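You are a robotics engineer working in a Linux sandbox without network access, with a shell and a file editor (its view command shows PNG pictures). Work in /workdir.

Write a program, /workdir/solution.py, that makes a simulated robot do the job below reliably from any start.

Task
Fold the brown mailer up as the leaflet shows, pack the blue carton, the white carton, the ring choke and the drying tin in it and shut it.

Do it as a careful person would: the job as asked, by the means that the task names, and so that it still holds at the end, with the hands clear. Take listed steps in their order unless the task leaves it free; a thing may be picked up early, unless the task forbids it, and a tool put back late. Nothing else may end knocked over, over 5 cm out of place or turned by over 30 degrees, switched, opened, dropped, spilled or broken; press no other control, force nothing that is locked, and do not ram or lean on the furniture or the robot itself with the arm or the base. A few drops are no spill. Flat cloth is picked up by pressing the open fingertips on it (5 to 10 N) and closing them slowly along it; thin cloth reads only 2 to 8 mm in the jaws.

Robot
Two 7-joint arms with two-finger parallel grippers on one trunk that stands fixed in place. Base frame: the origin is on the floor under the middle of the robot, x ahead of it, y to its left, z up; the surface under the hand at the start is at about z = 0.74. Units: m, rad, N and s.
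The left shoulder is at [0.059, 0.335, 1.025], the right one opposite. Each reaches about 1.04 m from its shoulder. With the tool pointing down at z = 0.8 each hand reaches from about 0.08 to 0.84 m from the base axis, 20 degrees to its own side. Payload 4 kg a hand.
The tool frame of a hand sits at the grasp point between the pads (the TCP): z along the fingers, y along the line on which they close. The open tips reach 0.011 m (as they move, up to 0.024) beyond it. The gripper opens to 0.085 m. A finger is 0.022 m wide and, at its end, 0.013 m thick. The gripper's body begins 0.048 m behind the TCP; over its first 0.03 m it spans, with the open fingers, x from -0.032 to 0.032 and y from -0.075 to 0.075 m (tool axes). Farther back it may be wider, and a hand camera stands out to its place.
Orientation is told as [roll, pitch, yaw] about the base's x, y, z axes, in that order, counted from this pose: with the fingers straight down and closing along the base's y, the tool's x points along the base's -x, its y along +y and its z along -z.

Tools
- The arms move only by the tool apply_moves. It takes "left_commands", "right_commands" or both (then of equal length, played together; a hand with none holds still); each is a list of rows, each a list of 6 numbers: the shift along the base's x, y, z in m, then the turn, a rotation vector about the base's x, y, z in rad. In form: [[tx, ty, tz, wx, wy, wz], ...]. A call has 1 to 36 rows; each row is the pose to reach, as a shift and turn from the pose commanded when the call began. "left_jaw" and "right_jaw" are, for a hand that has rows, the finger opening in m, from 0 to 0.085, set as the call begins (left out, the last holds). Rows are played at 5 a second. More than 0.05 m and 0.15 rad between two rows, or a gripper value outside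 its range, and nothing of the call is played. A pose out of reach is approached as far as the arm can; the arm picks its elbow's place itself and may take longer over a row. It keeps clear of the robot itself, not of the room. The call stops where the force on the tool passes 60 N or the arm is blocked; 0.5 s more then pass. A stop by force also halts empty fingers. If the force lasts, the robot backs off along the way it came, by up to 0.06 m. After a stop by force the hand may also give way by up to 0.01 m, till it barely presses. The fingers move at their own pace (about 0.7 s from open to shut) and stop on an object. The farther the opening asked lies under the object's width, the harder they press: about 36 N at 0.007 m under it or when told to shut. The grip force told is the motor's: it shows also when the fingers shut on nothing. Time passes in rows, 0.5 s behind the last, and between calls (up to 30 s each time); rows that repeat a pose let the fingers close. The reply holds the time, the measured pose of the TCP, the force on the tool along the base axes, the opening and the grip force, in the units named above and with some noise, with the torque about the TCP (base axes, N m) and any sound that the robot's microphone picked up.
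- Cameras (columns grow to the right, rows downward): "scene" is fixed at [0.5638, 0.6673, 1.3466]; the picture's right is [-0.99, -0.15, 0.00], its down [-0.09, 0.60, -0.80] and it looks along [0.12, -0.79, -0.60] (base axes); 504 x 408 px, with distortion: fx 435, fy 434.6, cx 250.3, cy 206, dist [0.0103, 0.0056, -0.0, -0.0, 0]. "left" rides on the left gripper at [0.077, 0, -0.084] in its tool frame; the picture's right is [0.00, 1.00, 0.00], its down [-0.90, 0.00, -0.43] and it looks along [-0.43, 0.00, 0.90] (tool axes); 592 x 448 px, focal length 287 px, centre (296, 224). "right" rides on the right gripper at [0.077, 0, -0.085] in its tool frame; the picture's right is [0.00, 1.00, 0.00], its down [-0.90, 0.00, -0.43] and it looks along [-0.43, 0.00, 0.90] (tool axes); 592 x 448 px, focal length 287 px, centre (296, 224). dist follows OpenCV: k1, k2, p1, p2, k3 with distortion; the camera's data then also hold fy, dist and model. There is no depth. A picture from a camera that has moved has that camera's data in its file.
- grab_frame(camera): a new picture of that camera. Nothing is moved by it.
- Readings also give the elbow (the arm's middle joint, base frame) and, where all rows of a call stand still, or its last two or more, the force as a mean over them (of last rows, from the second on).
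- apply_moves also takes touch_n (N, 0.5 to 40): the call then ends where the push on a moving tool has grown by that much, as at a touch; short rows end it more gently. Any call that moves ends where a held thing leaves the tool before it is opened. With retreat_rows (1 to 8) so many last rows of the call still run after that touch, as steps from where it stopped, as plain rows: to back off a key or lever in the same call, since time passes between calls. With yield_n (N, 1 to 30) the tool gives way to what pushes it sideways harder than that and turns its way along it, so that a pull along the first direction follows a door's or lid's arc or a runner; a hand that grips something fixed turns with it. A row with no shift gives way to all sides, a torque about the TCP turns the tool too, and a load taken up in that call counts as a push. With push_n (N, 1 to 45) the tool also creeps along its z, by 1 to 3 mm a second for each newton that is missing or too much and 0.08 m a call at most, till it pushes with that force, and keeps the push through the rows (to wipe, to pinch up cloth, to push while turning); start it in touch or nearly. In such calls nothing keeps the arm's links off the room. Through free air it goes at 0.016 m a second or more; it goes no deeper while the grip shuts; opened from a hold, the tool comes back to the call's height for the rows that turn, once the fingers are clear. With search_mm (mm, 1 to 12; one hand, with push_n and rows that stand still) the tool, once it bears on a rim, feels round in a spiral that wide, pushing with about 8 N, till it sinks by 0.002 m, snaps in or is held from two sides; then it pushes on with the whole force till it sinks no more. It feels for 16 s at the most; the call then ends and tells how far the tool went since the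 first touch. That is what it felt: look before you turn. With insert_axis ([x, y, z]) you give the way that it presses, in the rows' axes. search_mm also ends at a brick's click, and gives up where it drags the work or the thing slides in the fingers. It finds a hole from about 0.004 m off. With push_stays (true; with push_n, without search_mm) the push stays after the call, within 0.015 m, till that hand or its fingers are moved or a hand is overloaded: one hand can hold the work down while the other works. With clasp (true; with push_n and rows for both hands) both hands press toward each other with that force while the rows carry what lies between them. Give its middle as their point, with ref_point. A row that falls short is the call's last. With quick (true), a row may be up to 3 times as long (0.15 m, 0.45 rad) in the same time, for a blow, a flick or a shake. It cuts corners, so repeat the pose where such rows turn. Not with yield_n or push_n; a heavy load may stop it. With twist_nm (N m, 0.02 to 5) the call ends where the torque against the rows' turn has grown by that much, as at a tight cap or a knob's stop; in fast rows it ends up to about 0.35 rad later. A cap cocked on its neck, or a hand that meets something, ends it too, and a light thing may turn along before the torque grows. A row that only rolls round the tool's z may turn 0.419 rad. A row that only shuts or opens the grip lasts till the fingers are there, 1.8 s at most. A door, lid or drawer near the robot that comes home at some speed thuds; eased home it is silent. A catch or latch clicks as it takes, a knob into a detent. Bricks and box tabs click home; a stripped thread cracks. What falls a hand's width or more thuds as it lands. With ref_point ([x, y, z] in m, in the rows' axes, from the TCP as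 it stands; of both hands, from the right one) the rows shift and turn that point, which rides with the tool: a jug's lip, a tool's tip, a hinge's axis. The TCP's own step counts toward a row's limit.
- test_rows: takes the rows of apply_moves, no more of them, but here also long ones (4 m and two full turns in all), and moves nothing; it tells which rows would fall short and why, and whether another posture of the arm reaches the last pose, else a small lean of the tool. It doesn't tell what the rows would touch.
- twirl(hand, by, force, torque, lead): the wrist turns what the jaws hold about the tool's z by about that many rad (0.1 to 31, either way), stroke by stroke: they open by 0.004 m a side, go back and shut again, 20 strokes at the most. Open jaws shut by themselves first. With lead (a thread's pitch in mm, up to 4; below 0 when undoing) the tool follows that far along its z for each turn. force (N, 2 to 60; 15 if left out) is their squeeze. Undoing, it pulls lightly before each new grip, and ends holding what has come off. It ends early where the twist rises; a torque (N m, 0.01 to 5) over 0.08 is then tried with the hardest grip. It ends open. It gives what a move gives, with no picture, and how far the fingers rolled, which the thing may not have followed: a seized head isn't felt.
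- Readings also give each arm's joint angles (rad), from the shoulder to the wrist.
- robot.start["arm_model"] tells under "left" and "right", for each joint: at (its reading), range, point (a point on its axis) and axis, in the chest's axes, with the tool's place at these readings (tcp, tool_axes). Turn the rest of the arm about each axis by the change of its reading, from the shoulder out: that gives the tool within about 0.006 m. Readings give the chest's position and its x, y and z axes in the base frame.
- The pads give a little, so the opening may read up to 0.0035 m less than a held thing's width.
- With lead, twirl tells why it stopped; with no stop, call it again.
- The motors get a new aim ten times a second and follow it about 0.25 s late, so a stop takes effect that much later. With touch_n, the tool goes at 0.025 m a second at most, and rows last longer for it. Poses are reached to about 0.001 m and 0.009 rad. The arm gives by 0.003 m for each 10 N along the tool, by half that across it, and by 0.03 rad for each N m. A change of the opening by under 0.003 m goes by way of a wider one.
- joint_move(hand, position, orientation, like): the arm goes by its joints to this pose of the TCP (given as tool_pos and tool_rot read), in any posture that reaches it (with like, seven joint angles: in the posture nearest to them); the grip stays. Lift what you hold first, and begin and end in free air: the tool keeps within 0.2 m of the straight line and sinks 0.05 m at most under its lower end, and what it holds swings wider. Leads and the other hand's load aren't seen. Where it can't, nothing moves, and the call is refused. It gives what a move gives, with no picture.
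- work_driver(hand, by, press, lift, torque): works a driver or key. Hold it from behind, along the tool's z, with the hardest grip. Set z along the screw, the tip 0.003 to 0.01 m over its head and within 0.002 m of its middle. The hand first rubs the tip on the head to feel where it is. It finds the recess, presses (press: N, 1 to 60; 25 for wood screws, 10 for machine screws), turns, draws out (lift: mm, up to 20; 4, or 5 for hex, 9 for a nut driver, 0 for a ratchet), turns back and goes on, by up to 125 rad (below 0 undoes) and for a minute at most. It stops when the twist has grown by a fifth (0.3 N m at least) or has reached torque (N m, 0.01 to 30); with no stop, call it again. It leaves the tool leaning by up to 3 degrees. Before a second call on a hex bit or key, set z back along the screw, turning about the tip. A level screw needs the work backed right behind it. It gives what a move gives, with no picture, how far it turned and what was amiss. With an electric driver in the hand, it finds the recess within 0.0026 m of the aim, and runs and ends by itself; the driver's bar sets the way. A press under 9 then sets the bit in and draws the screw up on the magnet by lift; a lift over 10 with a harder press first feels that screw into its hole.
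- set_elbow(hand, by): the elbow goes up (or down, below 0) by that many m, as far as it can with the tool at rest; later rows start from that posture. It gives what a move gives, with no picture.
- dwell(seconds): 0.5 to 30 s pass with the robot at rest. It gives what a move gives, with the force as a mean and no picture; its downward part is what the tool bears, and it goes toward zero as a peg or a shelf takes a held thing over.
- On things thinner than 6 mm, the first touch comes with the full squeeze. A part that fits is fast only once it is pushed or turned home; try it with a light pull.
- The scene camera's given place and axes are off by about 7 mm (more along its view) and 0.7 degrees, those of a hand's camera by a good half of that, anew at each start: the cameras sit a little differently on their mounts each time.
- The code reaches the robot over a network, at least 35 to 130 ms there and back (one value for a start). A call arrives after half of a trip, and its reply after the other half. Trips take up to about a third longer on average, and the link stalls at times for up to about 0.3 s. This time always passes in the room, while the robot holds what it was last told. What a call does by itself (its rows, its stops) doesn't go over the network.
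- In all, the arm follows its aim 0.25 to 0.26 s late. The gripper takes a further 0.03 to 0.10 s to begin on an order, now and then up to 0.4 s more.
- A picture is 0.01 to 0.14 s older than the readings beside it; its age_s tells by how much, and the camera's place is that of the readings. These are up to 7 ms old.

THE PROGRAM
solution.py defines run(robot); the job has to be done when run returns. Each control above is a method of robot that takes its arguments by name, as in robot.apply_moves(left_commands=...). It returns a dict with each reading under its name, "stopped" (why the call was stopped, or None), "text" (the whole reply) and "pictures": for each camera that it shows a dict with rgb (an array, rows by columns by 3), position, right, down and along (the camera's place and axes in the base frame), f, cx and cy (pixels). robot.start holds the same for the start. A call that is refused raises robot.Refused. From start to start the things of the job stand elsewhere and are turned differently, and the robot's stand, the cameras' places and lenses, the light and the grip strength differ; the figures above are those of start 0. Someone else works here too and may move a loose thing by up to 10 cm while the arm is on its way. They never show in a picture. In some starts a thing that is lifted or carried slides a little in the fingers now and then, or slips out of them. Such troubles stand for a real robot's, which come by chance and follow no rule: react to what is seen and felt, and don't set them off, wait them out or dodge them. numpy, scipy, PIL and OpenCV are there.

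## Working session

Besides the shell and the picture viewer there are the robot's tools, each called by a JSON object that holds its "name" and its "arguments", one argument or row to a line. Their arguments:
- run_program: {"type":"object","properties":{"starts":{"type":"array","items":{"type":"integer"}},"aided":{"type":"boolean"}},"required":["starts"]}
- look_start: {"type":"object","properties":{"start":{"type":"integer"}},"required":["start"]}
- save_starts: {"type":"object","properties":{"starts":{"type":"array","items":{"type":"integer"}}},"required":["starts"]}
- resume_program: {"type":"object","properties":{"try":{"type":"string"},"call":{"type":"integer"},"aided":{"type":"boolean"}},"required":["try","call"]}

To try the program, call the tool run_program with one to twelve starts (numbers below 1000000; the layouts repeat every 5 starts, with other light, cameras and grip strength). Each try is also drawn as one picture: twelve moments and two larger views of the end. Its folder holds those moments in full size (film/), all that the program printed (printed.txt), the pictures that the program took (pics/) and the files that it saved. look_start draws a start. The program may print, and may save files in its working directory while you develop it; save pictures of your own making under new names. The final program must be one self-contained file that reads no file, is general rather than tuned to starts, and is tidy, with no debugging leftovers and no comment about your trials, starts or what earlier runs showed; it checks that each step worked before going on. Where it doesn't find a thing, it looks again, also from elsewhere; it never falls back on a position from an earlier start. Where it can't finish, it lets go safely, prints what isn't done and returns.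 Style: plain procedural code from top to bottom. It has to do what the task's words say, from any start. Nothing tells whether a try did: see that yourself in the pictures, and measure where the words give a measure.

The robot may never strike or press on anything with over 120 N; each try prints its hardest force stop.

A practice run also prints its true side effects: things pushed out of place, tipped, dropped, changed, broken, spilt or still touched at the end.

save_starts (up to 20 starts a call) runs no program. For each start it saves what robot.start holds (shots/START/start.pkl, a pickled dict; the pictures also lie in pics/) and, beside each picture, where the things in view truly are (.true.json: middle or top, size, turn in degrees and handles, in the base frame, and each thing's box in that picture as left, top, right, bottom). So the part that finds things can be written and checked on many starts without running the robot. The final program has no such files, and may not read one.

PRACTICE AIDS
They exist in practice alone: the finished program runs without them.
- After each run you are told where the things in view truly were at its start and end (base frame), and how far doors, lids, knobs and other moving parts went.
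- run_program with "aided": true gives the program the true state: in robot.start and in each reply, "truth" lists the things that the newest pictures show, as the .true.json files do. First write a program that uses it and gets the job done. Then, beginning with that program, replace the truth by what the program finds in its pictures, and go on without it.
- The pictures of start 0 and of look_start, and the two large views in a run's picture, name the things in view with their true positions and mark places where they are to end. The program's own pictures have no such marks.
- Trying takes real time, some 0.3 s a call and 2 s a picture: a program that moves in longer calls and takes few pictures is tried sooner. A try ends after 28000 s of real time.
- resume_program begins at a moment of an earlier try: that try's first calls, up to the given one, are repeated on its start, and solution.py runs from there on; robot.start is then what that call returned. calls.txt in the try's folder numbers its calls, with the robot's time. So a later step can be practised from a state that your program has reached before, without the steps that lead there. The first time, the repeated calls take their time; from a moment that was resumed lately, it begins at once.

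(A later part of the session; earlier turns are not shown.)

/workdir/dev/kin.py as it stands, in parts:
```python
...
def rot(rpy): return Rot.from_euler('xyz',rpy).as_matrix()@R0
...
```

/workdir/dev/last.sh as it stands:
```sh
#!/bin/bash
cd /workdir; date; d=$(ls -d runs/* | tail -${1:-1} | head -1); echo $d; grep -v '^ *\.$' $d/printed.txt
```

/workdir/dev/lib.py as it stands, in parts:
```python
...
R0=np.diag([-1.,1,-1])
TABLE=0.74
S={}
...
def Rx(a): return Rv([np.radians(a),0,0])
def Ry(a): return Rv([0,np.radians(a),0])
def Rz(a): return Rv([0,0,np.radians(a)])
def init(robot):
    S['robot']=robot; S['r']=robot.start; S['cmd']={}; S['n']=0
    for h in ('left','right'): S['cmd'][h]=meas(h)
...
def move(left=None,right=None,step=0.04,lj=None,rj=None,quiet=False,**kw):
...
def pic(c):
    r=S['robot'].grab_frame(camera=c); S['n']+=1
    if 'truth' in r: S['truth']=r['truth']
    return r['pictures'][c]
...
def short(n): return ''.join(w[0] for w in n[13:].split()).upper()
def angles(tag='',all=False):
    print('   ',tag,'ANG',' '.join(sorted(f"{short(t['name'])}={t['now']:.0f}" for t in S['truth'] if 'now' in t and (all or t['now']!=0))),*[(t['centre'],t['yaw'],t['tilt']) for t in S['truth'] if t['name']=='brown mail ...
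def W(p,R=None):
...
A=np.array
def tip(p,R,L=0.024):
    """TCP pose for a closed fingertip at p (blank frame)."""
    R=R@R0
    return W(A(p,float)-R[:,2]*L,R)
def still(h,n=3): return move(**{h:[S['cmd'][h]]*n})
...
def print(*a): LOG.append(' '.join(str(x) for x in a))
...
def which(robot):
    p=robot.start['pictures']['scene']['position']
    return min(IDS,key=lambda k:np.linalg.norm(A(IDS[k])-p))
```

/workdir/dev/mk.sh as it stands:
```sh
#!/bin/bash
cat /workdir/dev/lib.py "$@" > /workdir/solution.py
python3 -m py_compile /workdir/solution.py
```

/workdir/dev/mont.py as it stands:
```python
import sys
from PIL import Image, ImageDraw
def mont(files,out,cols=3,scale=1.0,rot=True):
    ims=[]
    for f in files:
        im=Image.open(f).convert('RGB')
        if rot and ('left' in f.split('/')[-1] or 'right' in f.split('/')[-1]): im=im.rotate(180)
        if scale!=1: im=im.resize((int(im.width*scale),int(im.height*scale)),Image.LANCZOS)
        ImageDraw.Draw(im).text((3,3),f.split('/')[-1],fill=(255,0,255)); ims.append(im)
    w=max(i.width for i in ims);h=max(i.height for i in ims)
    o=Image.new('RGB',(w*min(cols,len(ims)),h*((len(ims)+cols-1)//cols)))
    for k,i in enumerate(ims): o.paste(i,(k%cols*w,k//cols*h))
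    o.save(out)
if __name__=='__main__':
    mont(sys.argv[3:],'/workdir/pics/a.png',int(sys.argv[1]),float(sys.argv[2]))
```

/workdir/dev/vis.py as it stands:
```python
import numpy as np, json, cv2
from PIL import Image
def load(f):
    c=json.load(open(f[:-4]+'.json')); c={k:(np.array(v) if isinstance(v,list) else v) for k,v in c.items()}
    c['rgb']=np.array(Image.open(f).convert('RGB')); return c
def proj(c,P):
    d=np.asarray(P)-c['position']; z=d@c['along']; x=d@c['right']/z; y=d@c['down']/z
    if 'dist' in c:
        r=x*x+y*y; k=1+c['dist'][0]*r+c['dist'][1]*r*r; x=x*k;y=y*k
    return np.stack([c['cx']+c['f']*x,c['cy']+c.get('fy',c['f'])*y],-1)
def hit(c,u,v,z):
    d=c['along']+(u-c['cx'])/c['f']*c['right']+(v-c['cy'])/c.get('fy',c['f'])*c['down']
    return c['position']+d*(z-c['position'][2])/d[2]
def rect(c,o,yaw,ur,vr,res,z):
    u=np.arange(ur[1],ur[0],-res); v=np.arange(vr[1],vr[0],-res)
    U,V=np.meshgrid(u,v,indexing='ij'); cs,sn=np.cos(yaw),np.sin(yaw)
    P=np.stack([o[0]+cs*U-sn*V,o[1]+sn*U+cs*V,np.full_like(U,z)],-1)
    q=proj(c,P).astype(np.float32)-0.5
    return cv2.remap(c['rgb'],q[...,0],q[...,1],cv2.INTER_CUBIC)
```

```bash
for i in 4 3 2 1; do /workdir/dev/last.sh $i; done
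```

```text
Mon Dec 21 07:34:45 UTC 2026
runs/007_start0
start 0
[1] t=3.7 l: tip=[639.9, 50.1, 876.0] err=[-0.1, 0.1, 0.0] F=[0.3, -0.3, -0.4] w=0.0854 r: tip=[491.8, -200.7, 989.5] err=[1.1, -0.7, 1.7] F=[-0.2, 0.3, -0.1] w=0.085  ['right hand out of reach, approached as far as the arm can: row 10 (row 10: joint 4 at its end (1 is at the shoulder); short by 0.003 m and 0.07 rad)']
[2] t=5.5 l: tip=[639.9, -0.1, 845.7] err=[-0.1, -0.1, -0.3] F=[-0.8, -0.4, -0.6] w=0.0854 r: tip=[491.9, -0.0, 989.7] err=[0.3, 0.1, 0.2] F=[0.8, 0.4, -0.5] w=0.085  
elbows [0.4139, 0.2127, 1.2214] [0.2842, -0.2039, 1.3556] [0.335, 1.094, -0.621, 0.735, 0.552, 1.428, 2.403] [0.548, 0.675, -0.929, 2.089, 1.763, 1.515, 0.703]
[4] t=7.4 l: tip=[640.2, 0.5, 846.2] err=[0.2, 0.5, 0.2] F=[0.08, -0.11, 0.08] w=0.0002  
[6] t=10.9 l: tip=[639.9, 0.7, 846.0] err=[0.0, 0.7, 0.0] F=[0.3, 0.0, -0.9] w=0.0002  
[8] t=12.5 l: tip=[560.3, 0.8, 946.4] err=[0.3, 0.8, 0.4] F=[-0.4, 0.1, -0.6] w=0.0002  
[10] t=16.0 l: tip=[600.7, 0.5, 946.6] err=[0.7, 0.6, 0.6] F=[0.9, -0.7, -0.5] w=0.0002  
[11] t=16.9 l: tip=[549.0, 1.6, 945.7] err=[-1.0, 1.7, -0.3] F=[-0.1, -0.4, 0.7] w=0.0002  
[13] t=18.8 l: tip=[548.9, 2.0, 945.8] err=[-1.1, 2.1, -0.2] F=[-0.03, 0.07, 0.27] w=0.04  
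[15] t=20.5 l: tip=[548.9, 2.0, 945.7] err=[-1.1, 2.1, -0.3] F=[-0.01, -0.03, 0.1] w=0.0853  
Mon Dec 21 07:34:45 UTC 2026
runs/007_start10
start 10
[1] t=2.6 l: tip=[-133.8, 31.0, 11.5] err=[-0.7, 1.0, -0.5] F=[0.6, 0.4, 0.4] w=0.0002  
[2] t=5.4 r: tip=[31.4, 30.4, 14.1] err=[1.4, 0.3, -0.9] F=[-0.9, -0.2, -0.6] w=0.0  
elbows [0.3879, 0.2348, 1.2695] [0.4416, -0.4935, 1.0857] [0.297, 0.963, -0.67, 1.485, 0.667, 0.946, 2.054] [-0.387, 1.44, -1.122, 1.351, 0.419, 0.597, 2.813]
[3] t=7.2 l: tip=[-132.4, 30.6, 0.5] err=[-1.3, 0.6, -0.5] F=[0.3, 0.03, 0.14] w=0.0002 r: tip=[30.2, 30.3, 8.7] err=[0.2, 0.2, 14.7] F=[-6.49, -3.95, 22.66] w=0.0  
[4] t=8.5 l: tip=[-127.9, 30.5, 1.1] err=[-1.8, 0.6, 0.1] F=[-1.91, 1.19, 0.59] w=0.0002  
     ANG BW=0 ROW=0 ([0.61, -0.042, 0.741], -94.0, 0)
[5] t=9.9 l: tip=[-126.7, 30.6, 1.3] err=[-2.6, 0.7, 0.3] F=[-3.61, 1.66, 0.55] w=0.0002  
     ANG LBE=0 LOW=0 ([0.611, -0.042, 0.741], -94.0, 0)
[6] t=11.3 l: tip=[-125.8, 30.3, 1.0] err=[-3.6, 0.5, 0.0] F=[-5.52, 1.92, 1.31] w=0.0002  
     ANG BW=0 LBE=0 LOW=0 ([0.612, -0.042, 0.741], -94.0, 0)
[7] t=12.6 l: tip=[-125.5, 30.4, 4.0] err=[-3.3, 0.5, -1.0] F=[-4.74, 1.98, -0.46] w=0.0002  
    4 ANG FW=3 LBE=0 LOW=0 ([0.612, -0.042, 0.741], -94.0, 0)
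[8] t=14.0 l: tip=[-122.9, 29.8, 10.0] err=[-1.1, -0.2, 0.9] F=[-0.1, 0.09, -0.02] w=0.0002  
    8 ANG FW=1 LBE=0 LOW=0 ([0.612, -0.042, 0.741], -94.0, 0)
[9] t=15.4 l: tip=[-122.5, 29.8, 13.4] err=[-1.2, -0.2, 0.3] F=[-0.12, 0.1, -0.04] w=0.0002  
    12 ANG FW=1 LBE=0 LOW=0 ([0.612, -0.042, 0.741], -94.0, 0)
[10] t=16.7 l: tip=[-121.1, 29.7, 21.1] err=[-1.6, -0.2, 0.3] F=[-0.01, 0.16, 0.06] w=0.0002  
    20 ANG FW=1 LBE=0 LOW=0 ([0.612, -0.042, 0.741], -94.0, 0)
[11] t=18.3 l: tip=[-116.0, 30.7, 31.2] err=[-0.2, 0.6, 1.2] F=[-0.1, -0.04, -0.19] w=0.0002  
    30 ANG FW=1 LBE=0 LOW=0 ([0.612, -0.041, 0.741], -94.0, 0)
[12] t=19.9 l: tip=[-108.2, 30.5, 42.4] err=[-0.9, 0.5, 0.4] F=[0.06, 0.22, -0.09] w=0.0002  
    45 ANG FW=1 LBE=0 LOW=0 ([0.612, -0.041, 0.741], -94.0, 0)
[13] t=21.4 l: tip=[-96.8, 30.8, 50.7] err=[-0.7, 0.8, -0.5] F=[0.2, 0.01, 0.19] w=0.0002  
    60 ANG FW=1 LBE=0 LOW=0 ([0.612, -0.041, 0.741], -94.0, 0)
[14] t=22.8 l: tip=[-128.0, 31.0, 49.3] err=[-0.9, 1.0, -0.7] F=[-0.26, 0.07, 0.0] w=0.0002  
    free ANG FW=1 LBE=0 LOW=0 ([0.612, -0.041, 0.741], -94.0, 0)
    3s ANG FW=1 LBE=0 LOW=0 ([0.612, -0.041, 0.741], -94.0, 0)
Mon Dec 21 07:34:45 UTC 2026
runs/007_start15
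start 15
[1] t=4.0 l: tip=[-77.5, 30.6, 2.0] err=[1.0, 0.6, -0.1] F=[0.0, -0.1, -0.1] w=0.0853  
[2] t=7.8 r: tip=[31.7, 27.8, 16.2] err=[1.5, -2.3, 1.3] F=[1.4, -0.1, 0.2] w=0.0001  
elbows [0.3584, 0.1799, 1.2814] [0.4379, -0.5071, 1.0587] [0.482, 0.923, -0.281, 1.405, 0.367, 0.805, 0.745] [-0.421, 1.511, -1.257, 1.356, 0.665, 0.651, 2.644]
[3] t=9.7 l: tip=[-76.2, 30.1, -9.1] err=[0.3, 0.1, -0.2] F=[0.05, -0.05, -0.07] w=0.0853 r: tip=[31.6, 29.2, 8.8] err=[1.4, -0.9, 14.8] F=[-6.0, -3.55, 21.0] w=0.0001  
[4] t=11.2 l: tip=[-71.3, 30.6, -7.7] err=[0.3, 0.6, 1.2] F=[-0.57, 0.14, 2.5] w=0.0853  
     ANG  ([0.611, -0.041, 0.741], -94.0, 0)
[5] t=12.7 l: tip=[-70.0, 30.3, -7.4] err=[-0.4, 0.3, 1.5] F=[-2.01, 0.65, 4.39] w=0.0853  
     ANG  ([0.611, -0.041, 0.741], -94.0, 0)
[6] t=14.2 l: tip=[-67.5, 29.7, -7.4] err=[0.0, -0.2, 1.5] F=[-2.08, 0.4, 3.91] w=0.0853  
     ANG  ([0.611, -0.041, 0.741], -94.0, 0)
[7] t=15.6 l: tip=[-67.5, 30.3, -4.8] err=[-0.0, 0.4, 0.1] F=[-0.09, -0.03, -0.18] w=0.0853  
    4 ANG  ([0.611, -0.041, 0.741], -94.0, 0)
[8] t=17.1 l: tip=[-67.9, 30.3, -0.9] err=[-0.6, 0.4, -0.0] F=[-0.02, -0.12, 0.16] w=0.0853  
    8 ANG  ([0.611, -0.041, 0.741], -94.0, 0)
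[9] t=18.5 l: tip=[-67.2, 30.1, 3.1] err=[-0.4, 0.2, -0.0] F=[-0.11, 0.29, 0.26] w=0.0853  
    12 ANG  ([0.611, -0.041, 0.741], -94.0, 0)
[10] t=20.0 l: tip=[-65.8, 30.9, 11.3] err=[-0.8, 1.1, 0.4] F=[0.26, -0.1, -0.12] w=0.0853  
    20 ANG  ([0.611, -0.041, 0.741], -94.0, 0)
[11] t=21.7 l: tip=[-62.3, 31.2, 19.8] err=[-1.0, 1.3, -0.3] F=[-0.11, -0.07, 0.03] w=0.0853  
    30 ANG  ([0.611, -0.041, 0.741], -94.0, 0)
[12] t=23.4 l: tip=[-54.0, 30.5, 32.2] err=[-1.2, 0.6, 0.1] F=[-0.01, 0.12, 0.08] w=0.0853  
    45 ANG  ([0.611, -0.041, 0.741], -94.0, 0)
[13] t=25.0 l: tip=[-41.1, 30.5, 41.4] err=[0.4, 0.6, 0.1] F=[0.44, 0.0, 0.06] w=0.0853  
    60 ANG  ([0.611, -0.041, 0.741], -94.0, 0)
[14] t=26.4 l: tip=[-72.7, 30.1, 40.1] err=[-0.3, 0.2, 0.0] F=[-0.29, -0.14, -0.18] w=0.0853  
    free ANG  ([0.611, -0.041, 0.741], -94.0, 0)
    3s ANG  ([0.611, -0.041, 0.741], -94.0, 0)
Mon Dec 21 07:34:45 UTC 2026
runs/007_start5
start 5
[1] t=1.2 r: tip=[-100.8, -99.3, 235.7] err=[-0.9, 0.7, -0.3] F=[0.0, -1.0, 0.5] w=0.0853  
x -15
[3] t=5.3 l: tip=[0.1, -0.0, 1.6] err=[0.1, -0.0, 2.0] F=[-0.99, 0.23, 3.33] w=0.0  
x -30
[6] t=9.5 l: tip=[0.7, 0.5, 3.9] err=[0.6, 0.4, 2.7] F=[0.19, 0.65, 4.86] w=0.0  
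x -45
[9] t=13.4 l: tip=[0.2, 0.7, 5.9] err=[0.1, 0.7, 3.3] F=[-1.24, 0.4, 5.37] w=0.0  
x -58
[12] t=17.8 l: tip=[0.5, -0.1, 13.1] err=[0.5, -0.2, 9.8] F=[-5.82, 1.24, 17.24] w=0.0  
y -20
[15] t=22.9 l: tip=[0.4, -0.5, 3.6] err=[0.4, -0.5, 1.9] F=[-1.64, 0.77, 5.42] w=0.0  
y -40
[18] t=27.2 l: tip=[0.3, -0.2, 7.0] err=[0.2, -0.2, 1.9] F=[-1.43, 0.5, 5.05] w=0.0  
z -60
[23] t=38.4 l: tip=[-0.1, 0.8, 9.5] err=[-0.1, 0.8, 1.9] F=[0.5, 0.28, 3.09] w=0.0  
```

```bash
cd /workdir; python3 dev/mont.py 3 1.0 $(ls runs/007_start0/pics/*right.png | tail -7 | sed '6d'); cat > dev/e4.py <<'EOF'
def ang(n):
    for t in S['truth']:
        if 'now' in t and short(t['name'])==n: return t['now']
def main(robot):
    init(robot); k=which(robot); print('start',k)
    S['B']=(A([0.61,-0.042,TABLE]),Rz(-4.15))
    RR=Rx(48); v=0.03; L=0.058
    I=Ry(0.5 if k==0 else -1.5); u0=-0.128; T=lambda u,z: tip([u,v,z],I)
    move(left=[T(u0-0.02,0.1),T(u0-0.005,0.012)],lj=0,quiet=True)
    move(right=[tip([0.03,v-0.05,0.1],RR),tip([0.03,v,0.015],RR)],rj=0,quiet=True)
    move(left=[T(u0-0.003,0.0)]*3,right=[tip([0.025,v-0.002,-0.008],RR)]*3,step=0.01)
    for push,ratio,n in ((0.004,1,3),(0.004,0.7,3),(0.008,1,3),(0.008,0.7,3),(0.008,0.7,8),(0.014,0.6,4)):
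        print('try',push,ratio,n)
        move(left=[T(u0-0.003,0.01),T(u0-0.003,-0.0003)],quiet=True)
        move(left=[T(u0+push,-0.0003)]*3); angles()
        move(left=[T(u0+push+L*(1-np.cos(t)),ratio*L*np.sin(t)) for t in np.radians(np.linspace(0,30,n+1)[1:])]); angles()
        if ang('FW')>12: break
    else: return
    still('left'); angles(); robot.dwell(seconds=2); still('left'); angles()
    move(left=[T(u0-0.005,0.02)]*3,step=0.03); angles('free')
    for th in (45,60,75,90,105):
        t=np.radians(th); z=0.03
        u=-0.059-0.011-0.003-(0.058*np.cos(t) if th<=90 else z/np.tan(t))
        move(left=[T(u,z if th>45 else 0.025)]*4,step=0.015); angles(th)
        move(left=[T(u0,0.02)]*3,step=0.03); angles('free')
    robot.dwell(seconds=5); still('left'); angles('5s')
EOF
dev/mk.sh dev/e4.py
```

```text
(no output)
```

View /workdir/pics/a.png

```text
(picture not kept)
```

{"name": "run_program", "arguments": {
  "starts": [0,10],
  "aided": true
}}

```text
start 0: the program ran to its end; ended at 49 s after 31 calls; force stops 0; side effects: sp box is still touched; picture: runs/008_start0/film.png
truly, at the start (base frame, m): brown mailer middle [0.61, -0.042, 0.741], turned -94.0 degrees; blue carton middle [0.639, -0.344, 0.751], turned -59.0 degrees; brown mailer inside top [0.614, -0.042, 0.743], turned -94.0 degrees; white carton middle [0.701, 0.284, 0.751], turned -94.0 degrees; ring choke middle [0.54, 0.217, 0.75], turned -106.0 degrees; drying tin middle [0.724, -0.274, 0.75], turned -81.0 degrees; brown mailer left front ear middle [0.532, 0.085, 0.741], turned to -0.0 degrees (shut 90.0, open 0.0); brown mailer left inner wall middle [0.624, 0.149, 0.741], turned to 0.0 degrees (shut 90.0, open 0.0); brown mailer left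 wall top middle [0.621, 0.118, 0.741], turned to 0.0 degrees (shut 90.0, open 0.0); brown mailer left outer wall middle [0.619, 0.085, 0.741], turned to -0.0 degrees (shut 90.0, open 0.0); brown mailer right front ear middle [0.514, -0.156, 0.741], turned to -0.0 degrees (shut 90.0, open 0.0); brown mailer right inner wall middle [0.596, -0.233, 0.741], turned to 0.0 degrees (shut 90.0, open 0.0); brown mailer right wall top middle [0.598, -0.201, 0.741], turned to 0.0 degrees (shut 90.0, open 0.0); brown mailer right outer wall middle [0.6, -0.169, 0.741], turned to -0.0 degrees (shut 90.0, open 0.0); brown mailer front wall middle [0.522, -0.035, 0.741], turned to 0.0 degrees (shut 90.0, open 0.0); brown mailer left back ear middle [0.705, 0.073, 0.741], turned to 0.0 degrees (shut 90.0, open 0.0)
truly, at the end (base frame, m): brown mailer middle [0.615, -0.043, 0.741], turned -95.0 degrees; brown mailer inside top [0.619, -0.043, 0.743], turned -95.0 degrees; white carton middle [0.701, 0.284, 0.751], turned -94.0 degrees; ring choke middle [0.54, 0.217, 0.75], turned -106.0 degrees; drying tin middle [0.724, -0.274, 0.75], turned -81.0 degrees; brown mailer back wall middle [0.703, -0.051, 0.742], turned to 0.0 degrees (shut 90.0, open 0.0); brown mailer front wall middle [0.528, -0.034, 0.742], turned to 0.1 degrees (shut 90.0, open 0.0); brown mailer left front ear middle [0.54, 0.086, 0.742], turned to 0.0 degrees (shut 90.0, open 0.0); brown mailer left outer wall middle [0.627, 0.084, 0.742], turned to 0.5 degrees (shut 90.0, open 0.0); brown mailer left back ear middle [0.713, 0.07, 0.742], turned to 0.4 degrees (shut 90.0, open 0.0); brown mailer right outer wall middle [0.603, -0.17, 0.742], turned to 0.8 degrees (shut 90.0, open 0.0); brown mailer right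 back ear middle [0.69, -0.171, 0.742], turned to 0.1 degrees (shut 90.0, open 0.0); brown mailer lid middle [0.789, -0.059, 0.742], turned to -0.0 degrees (shut 90.0, open 0.0); brown mailer left wall top middle [0.63, 0.117, 0.742], turned to -0.0 degrees (shut 90.0, open 0.0); brown mailer right front ear middle [0.518, -0.155, 0.742], turned to 0.0 degrees (shut 90.0, open 0.0); brown mailer right wall top middle [0.6, -0.202, 0.742], turned to -0.0 degrees (shut 90.0, open 0.0)
truly, parts that move: brown mailer left front ear turns from 90 (shut) to 0 (open) degrees: -0 at the start, -0 to -0 on the way, 0 at the end; brown mailer left inner wall turns from 90 (shut) to 0 (open) degrees: 0 at the start, 0 to 0 on the way, 0 at the end; brown mailer left wall top turns from 90 (shut) to 0 (open) degrees: 0 at the start, 0 to 0 on the way, -0 at the end; brown mailer left outer wall turns from 90 (shut) to 0 (open) degrees: -0 at the start, -0 to 0.5 on the way, 0.5 at the end; brown mailer right front ear turns from 90 (shut) to 0 (open) degrees: -0 at the start, -0 to -0 on the way, 0 at the end; brown mailer right inner wall turns from 90 (shut) to 0 (open) degrees: 0 at the start, 0 to 0 on the way, 0 at the end; brown mailer right wall top turns from 90 (shut) to 0 (open) degrees: 0 at the start, 0 to 0 on the way, -0 at the end; brown mailer right outer wall turns from 90 (shut) to 0 (open) degrees: -0 at the start, -0 to 0.8 on the way, 0.8 at the end
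                                                                                                                                                                                                                                                                                                                                                                                                                                                                                                                                                                                                                                                                                                                                                                                                                                                                                                                                                                                                                                                                                                                                                                                                                                                                                                                                                                                                                                                                                                                                                                                                                                                                                                                                                                                                                                                                                                                                                                                                                                                                                                                                                                                                                                                                                                                                                                                                                                                                                                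                                                                                                  .

start 10: the program ran to its end; ended at 29 s after 21 calls; force stops 1, the hardest at 60 N; side effects: sp box is still touched; picture: runs/008_start10/film.png
truly, at the start (base frame, m): brown mailer middle [0.61, -0.042, 0.741], turned -94.0 degrees; blue carton middle [0.639, -0.344, 0.751], turned -59.0 degrees; brown mailer inside top [0.614, -0.042, 0.743], turned -94.0 degrees; white carton middle [0.701, 0.284, 0.751], turned -94.0 degrees; ring choke middle [0.54, 0.217, 0.75], turned -106.0 degrees; drying tin middle [0.724, -0.274, 0.75], turned -81.0 degrees; brown mailer right front ear middle [0.514, -0.156, 0.741], turned to -0.0 degrees (shut 90.0, open 0.0); brown mailer right wall top middle [0.598, -0.201, 0.741], turned to 0.0 degrees (shut 90.0, open 0.0); brown mailer right inner wall middle [0.596, -0.233, 0.741], turned to 0.0 degrees (shut 90.0, open 0.0); brown mailer right outer wall middle [0.6, -0.169, 0.741], turned to -0.0 degrees (shut 90.0, open 0.0); brown mailer left front ear middle [0.532, 0.085, 0.741], turned to -0.0 degrees (shut 90.0, open 0.0); brown mailer left inner wall middle [0.624, 0.149, 0.741], turned to 0.0 degrees (shut 90.0, open 0.0); brown mailer front wall middle [0.522, -0.035, 0.741], turned to 0.0 degrees (shut 90.0, open 0.0); brown mailer left wall top middle [0.621, 0.118, 0.741], turned to 0.0 degrees (shut 90.0, open 0.0); brown mailer right back ear middle [0.687, -0.169, 0.741], turned to 0.0 degrees (shut 90.0, open 0.0); brown mailer left outer wall middle [0.619, 0.085, 0.741], turned to -0.0 degrees (shut 90.0, open 0.0)
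truly, at the end (base frame, m): brown mailer middle [0.626, -0.041, 0.741], turned -95.0 degrees; brown mailer inside top [0.63, -0.042, 0.743], turned -95.0 degrees; white carton middle [0.701, 0.284, 0.751], turned -94.0 degrees; ring choke middle [0.54, 0.217, 0.75], turned -106.0 degrees; drying tin middle [0.724, -0.274, 0.75], turned -81.0 degrees; brown mailer front wall middle [0.538, -0.033, 0.742], turned to 0.3 degrees (shut 90.0, open 0.0); brown mailer back wall middle [0.713, -0.049, 0.741], turned to 0.0 degrees (shut 90.0, open 0.0); brown mailer left front ear middle [0.55, 0.087, 0.742], turned to 0.0 degrees (shut 90.0, open 0.0); brown mailer left outer wall middle [0.637, 0.086, 0.742], turned to 0.1 degrees (shut 90.0, open 0.0); brown mailer left back ear middle [0.723, 0.072, 0.742], turned to 0.3 degrees (shut 90.0, open 0.0); brown mailer right outer wall middle [0.614, -0.168, 0.742], turned to 0.0 degrees (shut 90.0, open 0.0); brown mailer right back ear middle [0.701, -0.17, 0.742], turned to 0.2 degrees (shut 90.0, open 0.0); brown mailer left wall top middle [0.64, 0.118, 0.742], turned to -0.0 degrees (shut 90.0, open 0.0); brown mailer right front ear middle [0.528, -0.154, 0.742], turned to 0.0 degrees (shut 90.0, open 0.0); brown mailer lid middle [0.799, -0.057, 0.742], turned to 0.0 degrees (shut 90.0, open 0.0); brown mailer right wall top middle [0.611, -0.2, 0.742], turned to -0.0 degrees (shut 90.0, open 0.0)
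truly, parts that move: brown mailer right front ear turns from 90 (shut) to 0 (open) degrees: -0 at the start, -0 to -0 on the way, 0 at the end; brown mailer right wall top turns from 90 (shut) to 0 (open) degrees: 0 at the start, 0 to 0 on the way, -0 at the end; brown mailer right inner wall turns from 90 (shut) to 0 (open) degrees: 0 at the start, 0 to 0 on the way, 0 at the end; brown mailer right outer wall turns from 90 (shut) to 0 (open) degrees: -0 at the start, -0 to 0.4 on the way, 0 at the end; brown mailer left front ear turns from 90 (shut) to 0 (open) degrees: -0 at the start, -0 to -0 on the way, 0 at the end; brown mailer left inner wall turns from 90 (shut) to 0 (open) degrees: 0 at the start, 0 to 0 on the way, 0 at the end; brown mailer front wall turns from 90 (shut) to 0 (open) degrees: 0 at the start, 0 to 1.1 on the way, 0.3 at the end; brown mailer left wall top turns from 90 (shut) to 0 (open) degrees: 0 at the start, 0 to 0 on the way, -0 at the end
                                                                                                                                                                                                                                                                                                                                                                                                                                                                                                                                                                                                                                                                                                                                                                                                                                                                                                                                                                                                                                                                                                                                                                                                                                                                                                                                                                                                                                                                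                                                                                                                                                                                                                                                                                                                                                                                                                                                                                                                                                                                                                                                                                                                                                                                                                                                                                                                                                                                                                                                                                                                                  .
```

```bash
for i in 2 1; do /workdir/dev/last.sh $i; done
```

```text
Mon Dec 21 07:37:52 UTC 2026
runs/008_start0
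start 0
[3] t=6.8 l: tip=[-131.0, 30.6, 0.4] err=[0.1, 0.7, 0.4] F=[-0.23, 0.14, 0.1] w=0.0 r: tip=[28.2, 30.4, 8.2] err=[3.2, 2.0, 15.9] F=[-1.67, -0.79, 22.69] w=0.0002  
try 0.004 1 3
[5] t=8.9 l: tip=[-128.4, 29.4, 0.1] err=[-4.3, -0.3, 0.4] F=[-4.82, 0.68, 3.25] w=0.0  
     ANG  ([0.61, -0.042, 0.741], -94.0, 0)
[6] t=10.1 l: tip=[-116.2, 30.2, 29.6] err=[-0.1, 0.3, 0.6] F=[0.1, -0.1, 0.2] w=0.0  
     ANG  ([0.61, -0.042, 0.741], -94.0, 0)
try 0.004 0.7 3
[8] t=12.4 l: tip=[-128.1, 30.9, 0.3] err=[-4.0, 1.2, 0.6] F=[-3.93, 0.72, 1.54] w=0.0  
     ANG  ([0.61, -0.042, 0.741], -94.0, 0)
[9] t=13.6 l: tip=[-116.8, 30.1, 20.8] err=[-0.6, 0.2, 0.5] F=[0.4, 0.5, -0.9] w=0.0  
     ANG BW=0 LBE=0 ROW=0 ([0.611, -0.042, 0.741], -94.0, 0)
try 0.008 1 3
[11] t=15.8 l: tip=[-126.9, 29.5, 0.4] err=[-6.7, 0.0, 0.7] F=[-8.75, 1.52, 2.7] w=0.0  
     ANG BW=0 LBE=0 ROW=0 ([0.611, -0.042, 0.741], -94.0, 0)
[12] t=16.9 l: tip=[-112.7, 30.9, 29.6] err=[-0.4, 1.0, 0.6] F=[-0.4, 0.3, -0.1] w=0.0  
     ANG LBE=0 ROW=0 ([0.612, -0.042, 0.741], -95.0, 0)
try 0.008 0.7 3
[14] t=19.5 l: tip=[-125.9, 29.7, 0.0] err=[-5.7, 0.1, 0.3] F=[-7.6, 1.46, 4.15] w=0.0  
     ANG BW=0 FW=0 LBE=0 ROW=0 ([0.612, -0.042, 0.741], -95.0, 0)
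[15] t=20.7 l: tip=[-119.0, 30.5, 17.2] err=[-6.3, 1.0, -3.1] F=[-9.7, 0.8, -1.5] w=0.0  
     ANG BW=0 FW=14 L=-0 LBE=0 LOW=0 RBE=0 ROW=1 ([0.616, -0.043, 0.741], -95.0, 0)
[16] t=21.9 l: tip=[-118.9, 30.6, 17.2] err=[-6.3, 1.0, -3.1] F=[-9.48, 1.36, -1.39] w=0.0  
     ANG BW=0 FW=14 L=-0 LBE=0 LOW=0 RBE=0 ROW=1 ([0.616, -0.043, 0.741], -95.0, 0)
[17] t=25.6 l: tip=[-111.8, 30.8, 20.3] err=[0.4, 0.9, 0.0] F=[0.12, 0.18, 0.02] w=0.0  
     ANG FW=0 LBE=0 LOW=0 RBE=0 ROW=1 ([0.616, -0.043, 0.741], -95.0, 0)
[18] t=26.8 l: tip=[-133.2, 31.1, 21.2] err=[-0.2, 1.2, 1.2] F=[-0.25, 0.0, 0.08] w=0.0  
    free ANG FW=0 LBE=0 LOW=0 RBE=0 ROW=1 ([0.616, -0.043, 0.741], -95.0, 0)
[19] t=28.4 l: tip=[-114.7, 30.0, 25.6] err=[-0.8, 0.1, 0.6] F=[-0.15, 0.37, 0.39] w=0.0  
    45 ANG FW=0 LBE=0 LOW=0 RBE=0 ROW=1 ([0.616, -0.043, 0.741], -95.0, 0)
[20] t=29.6 l: tip=[-127.7, 29.9, 20.4] err=[0.2, -0.1, 0.4] F=[-0.23, 0.1, -0.25] w=0.0  
    free ANG FW=0 LBE=0 LOW=0 RBE=0 ROW=1 ([0.616, -0.043, 0.741], -95.0, 0)
[21] t=31.1 l: tip=[-101.8, 30.4, 30.1] err=[0.2, 0.4, 0.1] F=[0.46, -0.08, 0.04] w=0.0  
    60 ANG FW=0 LBE=0 LOW=0 RBE=0 ROW=1 ([0.616, -0.043, 0.741], -95.0, 0)
[22] t=32.3 l: tip=[-128.8, 30.8, 20.1] err=[-0.8, 0.9, 0.1] F=[-0.23, -0.02, -0.58] w=0.0  
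    free ANG FW=0 LBE=0 LOW=0 RBE=0 ROW=1 ([0.616, -0.043, 0.741], -95.0, 0)
[23] t=34.1 l: tip=[-87.4, 30.5, 29.9] err=[0.6, 0.5, -0.1] F=[0.52, -0.27, 0.2] w=0.0  
    75 ANG FW=0 LBE=0 LOW=0 RBE=0 ROW=1 ([0.616, -0.043, 0.741], -95.0, 0)
[24] t=35.5 l: tip=[-128.9, 30.7, 21.4] err=[-0.9, 0.8, 1.4] F=[-0.41, 0.01, -0.35] w=0.0  
    free ANG FW=0 LBE=0 LOW=0 RBE=0 ROW=1 ([0.616, -0.043, 0.741], -95.0, 0)
[25] t=37.5 l: tip=[-73.6, 30.0, 31.2] err=[-0.7, 0.1, 1.2] F=[-0.03, 0.17, 0.19] w=0.0  
    90 ANG FW=0 LBE=0 LOW=0 RBE=0 ROW=1 ([0.616, -0.043, 0.741], -95.0, 0)
[26] t=38.9 l: tip=[-128.0, 31.4, 21.8] err=[-0.0, 1.4, 1.8] F=[-0.32, 0.45, -0.18] w=0.0  
    free ANG FW=0 LBE=0 LOW=0 RBE=0 ROW=1 ([0.615, -0.043, 0.741], -95.0, 0)
[27] t=41.0 l: tip=[-64.9, 30.7, 29.8] err=[0.0, 0.8, -0.2] F=[0.4, -0.07, 0.2] w=0.0  
    105 ANG FW=0 LBE=0 LOW=0 RBE=0 ROW=1 ([0.615, -0.043, 0.741], -95.0, 0)
[28] t=42.6 l: tip=[-129.0, 29.0, 19.1] err=[-1.1, -0.9, -0.9] F=[-0.45, 0.22, -0.45] w=0.0  
    free ANG FW=0 LBE=0 LOW=0 RBE=0 ROW=1 ([0.615, -0.043, 0.741], -95.0, 0)
[29] t=49.4 l: tip=[-129.0, 29.0, 19.0] err=[-1.1, -0.9, -1.0] F=[0.05, 0.14, -0.08] w=0.0  
    5s ANG FW=0 LBE=0 LOW=0 RBE=0 ROW=1 ([0.615, -0.043, 0.741], -95.0, 0)
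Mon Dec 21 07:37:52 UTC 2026
runs/008_start10
start 10
[3] t=7.1 l: tip=[-132.4, 30.8, 0.1] err=[-1.3, 1.0, 0.1] F=[-0.02, 0.15, -0.21] w=0.0002 r: tip=[29.1, 29.6, 8.4] err=[4.1, 1.2, 16.2] F=[0.12, -1.35, 22.79] w=0.0  
try 0.004 1 3
[5] t=9.2 l: tip=[-128.1, 29.8, 0.1] err=[-4.0, 0.1, 0.4] F=[-4.5, 1.16, 1.66] w=0.0002  
     ANG  ([0.61, -0.042, 0.741], -94.0, 0)
[6] t=10.5 l: tip=[-117.4, 29.8, 29.2] err=[-1.2, -0.1, 0.2] F=[-0.5, 0.2, -0.3] w=0.0002  
     ANG FW=0 ([0.61, -0.042, 0.741], -94.0, 0)
try 0.004 0.7 3
[8] t=12.8 l: tip=[-128.2, 30.0, 0.1] err=[-4.0, 0.3, 0.4] F=[-5.05, 1.4, 2.02] w=0.0002  
     ANG  ([0.61, -0.042, 0.741], -94.0, 0)
[9] t=14.2 l: tip=[-116.9, 29.4, 20.6] err=[-0.7, -0.5, 0.3] F=[0.6, 0.2, 0.4] w=0.0002  
     ANG BW=0 L=-0 ROW=0 ([0.61, -0.042, 0.741], -94.0, 0)
try 0.008 1 3
[11] t=16.3 l: tip=[-127.1, 29.6, 1.1] err=[-6.8, 0.0, 1.4] F=[-10.8, 1.59, 3.81] w=0.0002  
     ANG BW=0 L=-0 LBE=0 ROW=0 ([0.611, -0.042, 0.741], -94.0, 0)
[12] t=17.4 l: tip=[-111.8, 31.1, 28.4] err=[0.5, 1.1, -0.6] F=[0.1, -0.4, 0.4] w=0.0002  
     ANG FW=0 LBE=0 LOW=0 ROW=0 ([0.612, -0.042, 0.741], -95.0, 0)
try 0.008 0.7 3
[14] t=19.6 l: tip=[-125.9, 29.9, -0.1] err=[-5.7, 0.3, 0.2] F=[-7.13, 0.54, 4.25] w=0.0002  
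     ANG LBE=0 LOW=0 ROW=0 ([0.612, -0.042, 0.741], -95.0, 0)
[15] t=21.0 l: tip=[-122.4, 30.5, 15.2] err=[-9.5, 1.1, -5.1] F=[0.1, -0.7, 0.2] w=0.0002 stopped in row 3 (right hand): the force on the tool passed its limit at 60 N (the readings are from after the 
     ANG BW=0 L=-0 LBE=0 LOW=0 RBE=0 ROW=0 ([0.614, -0.042, 0.741], -95.0, 0)
try 0.008 0.7 8
[17] t=23.1 l: tip=[-123.2, 29.1, -0.1] err=[-3.2, -0.7, 0.2] F=[-2.79, 0.06, 3.98] w=0.0002  
     ANG L=-0 LBE=0 LOW=0 RBE=0 ROW=0 ([0.614, -0.042, 0.741], -95.0, 0)
[18] t=25.3 l: tip=[-112.8, 29.2, 19.7] err=[-0.6, -0.8, -0.6] F=[-0.6, -0.2, -0.1] w=0.0002  
     ANG FW=1 LBE=0 LOW=0 RBE=0 ROW=0 ([0.616, -0.041, 0.741], -95.0, 0)
try 0.014 0.6 4
[20] t=27.4 l: tip=[-117.5, 30.3, 0.0] err=[-3.2, 0.6, 0.3] F=[-5.22, 1.24, 4.53] w=0.0002  
     ANG FW=0 LBE=0 RBE=0 ROW=0 ([0.62, -0.042, 0.741], -95.0, 0)
[21] t=28.8 l: tip=[-105.2, 30.1, 16.7] err=[1.1, 0.0, -0.7] F=[0.2, -0.2, -0.2] w=0.0002  
     ANG FW=0 LBE=0 LOW=0 RBE=0 ([0.626, -0.041, 0.741], -95.0, 0)
```

```bash
cd /workdir; cat > dev/t.py <<'EOF'
import sys; sys.path.insert(0,'dev')
from vis import *
from kin import *
out=[]
for f,p,yaw,ax in (('004',[0.6399,-0.0001,0.8697],0,1),('006',[0.6402,0.0005,0.8702],0,1),('009',[0.6399,0.0007,0.87],90,0),('015',[0.549,0.0016,0.9697],180,1),('019',[0.549,0.002,0.9697],180,1)):
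    c=load(f'runs/007_start0/pics/{f}_right.png'); R=rot([0,0,np.radians(yaw)])
    a=np.arange(-0.1,0.1,0.0005); z=np.arange(-0.26,0.04,0.0005); Z,Aa=np.meshgrid(z,a,indexing='ij')
    P=np.array(p)+Z[...,None]*R[:,2]+Aa[...,None]*R[:,ax]
    q=proj(c,P).astype(np.float32)-0.5; im=cv2.remap(c['rgb'],q[...,0],q[...,1],cv2.INTER_CUBIC)
    im=(255*(im/255.)**0.55).astype(np.uint8)
    for zz in np.arange(-0.24,0.04,0.02):
        y=int(round((zz+0.26)/0.0005)); cv2.putText(im,f'{zz*1000:.0f}',(0,y+4),0,0.4,(255,0,0))
        for v in np.arange(-0.08,0.1,0.02):
            x=int(round((v+0.1)/0.0005)); im[y-1:y+1,x-1:x+1]=(255,0,0)
    out.append(im)
Image.fromarray(np.hstack(out)).save('pics/a.png')
EOF
python3 dev/t.py; MUJOCO_GL=egl python3 -c "
import mujoco
m=mujoco.MjModel.from_xml_string('<mujoco><worldbody><geom size=\".1\"/></worldbody></mujoco>');r=mujoco.Renderer(m);print('egl ok')" 2>&1 | tail -1;  MUJOCO_GL=osmesa python3 -c "
import mujoco
m=mujoco.MjModel.from_xml_string('<mujoco><worldbody><geom size=\".1\"/></worldbody></mujoco>');r=mujoco.Renderer(m);print('osmesa ok')" 2>&1 | tail -1
```

```text
AttributeError: 'NoneType' object has no attribute 'eglQueryString'
AttributeError: 'NoneType' object has no attribute 'glGetError'
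```

View /workdir/pics/a.png

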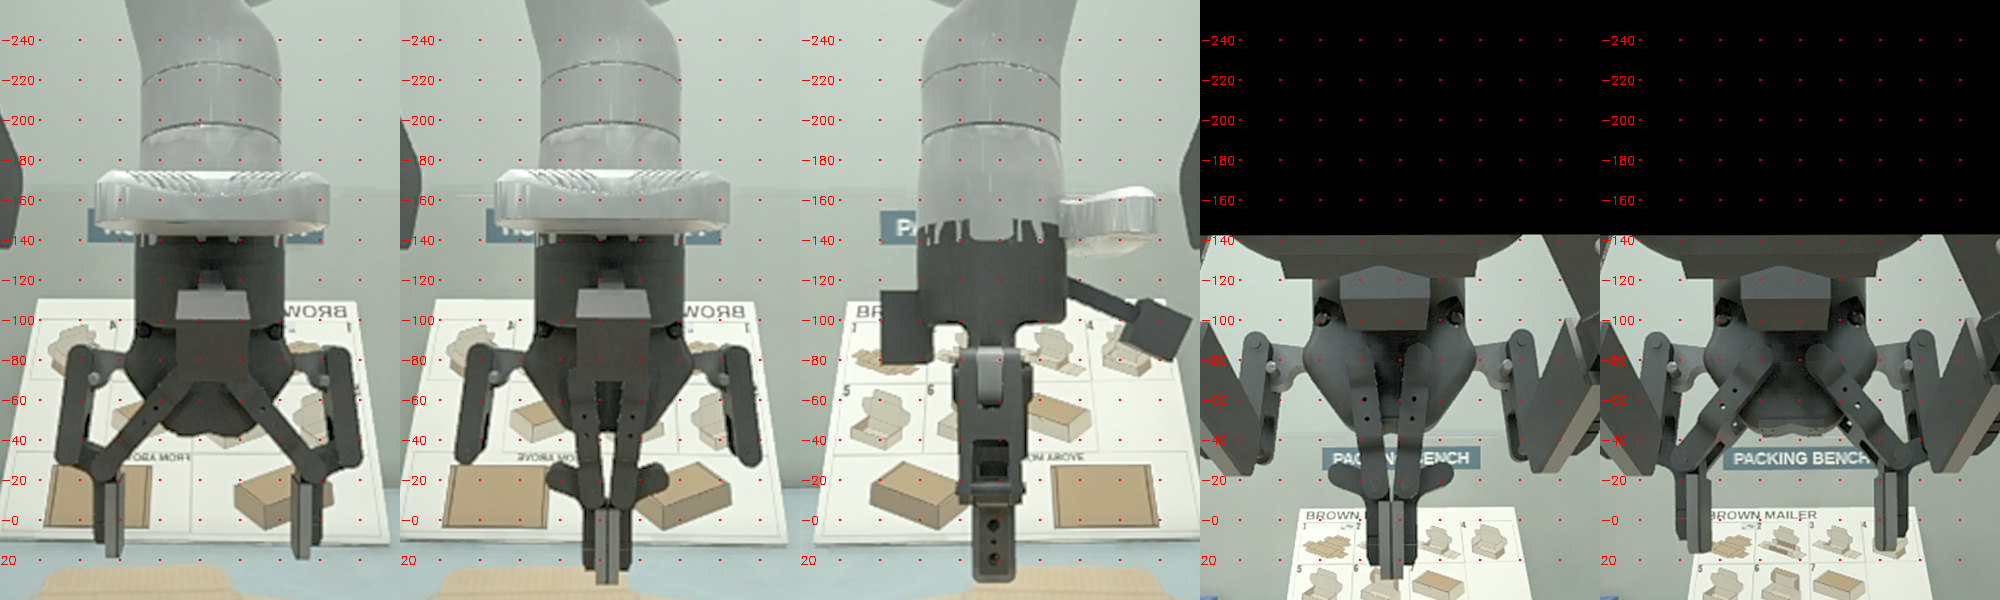

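```bash
cd /workdir; python3 - <<'EOF'
s=open('dev/lib.py').read()
s=s.replace("(all or t['now']!=0)","(all or abs(t['now'])>1.5)")
s+='''
def ang(n):
    for t in S['truth']:
        if 'now' in t and short(t['name'])==n: return t['now']
def refit():
    for t in S['truth']:
        if t['name']=='brown mailer': S['B']=(np.array([t['centre'][0],t['centre'][1],TABLE]),Rz(t['yaw']+90))
'''
open('dev/lib.py','w').write(s)
EOF
cat > dev/e5.py <<'EOF'
def main(robot):
    init(robot); k=which(robot); print('start',k)
    S['B']=(A([0.61,-0.042,TABLE]),Rz(-4.15))
    RR=Rx(35); v=0.055
    move(right=[tip([0.02,-0.05,0.1],RR),tip([0.02,-0.03,0.015],RR),tip([0.019,-0.03,0.003],RR)],rj=0,quiet=True)
    move(right=[tip([-0.03,-0.03,0.003],RR)],step=0.01); angles(); refit()
    move(right=[tip([0.02,-0.03,0.02],RR),tip([0.025,-0.045,0.015],RR),tip([0.021,-0.046,-0.008],RR)]); still('right'); angles(); refit()
    I=Ry(-40); T=lambda u,z: tip(A([u,v,z])+(I@R0)[:,0]*0.011,I)
    move(left=[T(-0.17,0.15),T(-0.15,-0.025)],lj=0,quiet=True); move(left=[T(-0.112,-0.025)]); pic('scene')
    def P(th,r=0.04):
        t=np.radians(th); return T(-0.059-r*np.cos(t)-0.003*np.sin(t),0.003+r*np.sin(t)-0.003*np.cos(t))
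    for u,z in ((-0.11,-0.005),(-0.11,0.002),(-0.108,0.008),(-0.105,0.014)):
        move(left=[T(u,z)]*4,step=0.01); angles()
    move(left=[T(-0.125,0.005)]*2,quiet=True); angles('free')
    move(left=[T(-0.125,-0.02),T(-0.11,-0.02),T(-0.11,0.005)],quiet=True)
    last=20
    for th in (45,60,90,110,130,150):
        move(left=[P(a) for a in range(last,th,10)]+[P(th)]*4,step=0.01); angles(th)
        last=max(10,th-90)
        move(left=[P(a) for a in range(th,last,-15)]+[P(last)],step=0.02,quiet=True); angles('free')
        if ang('FW')<last+3: print('still on finger?')
    move(left=T(-0.14,0.03)); angles('away'); robot.dwell(seconds=8); still('left'); angles('8s'); pic('scene')
EOF
dev/mk.sh dev/e5.py
```

```text
(no output)
```

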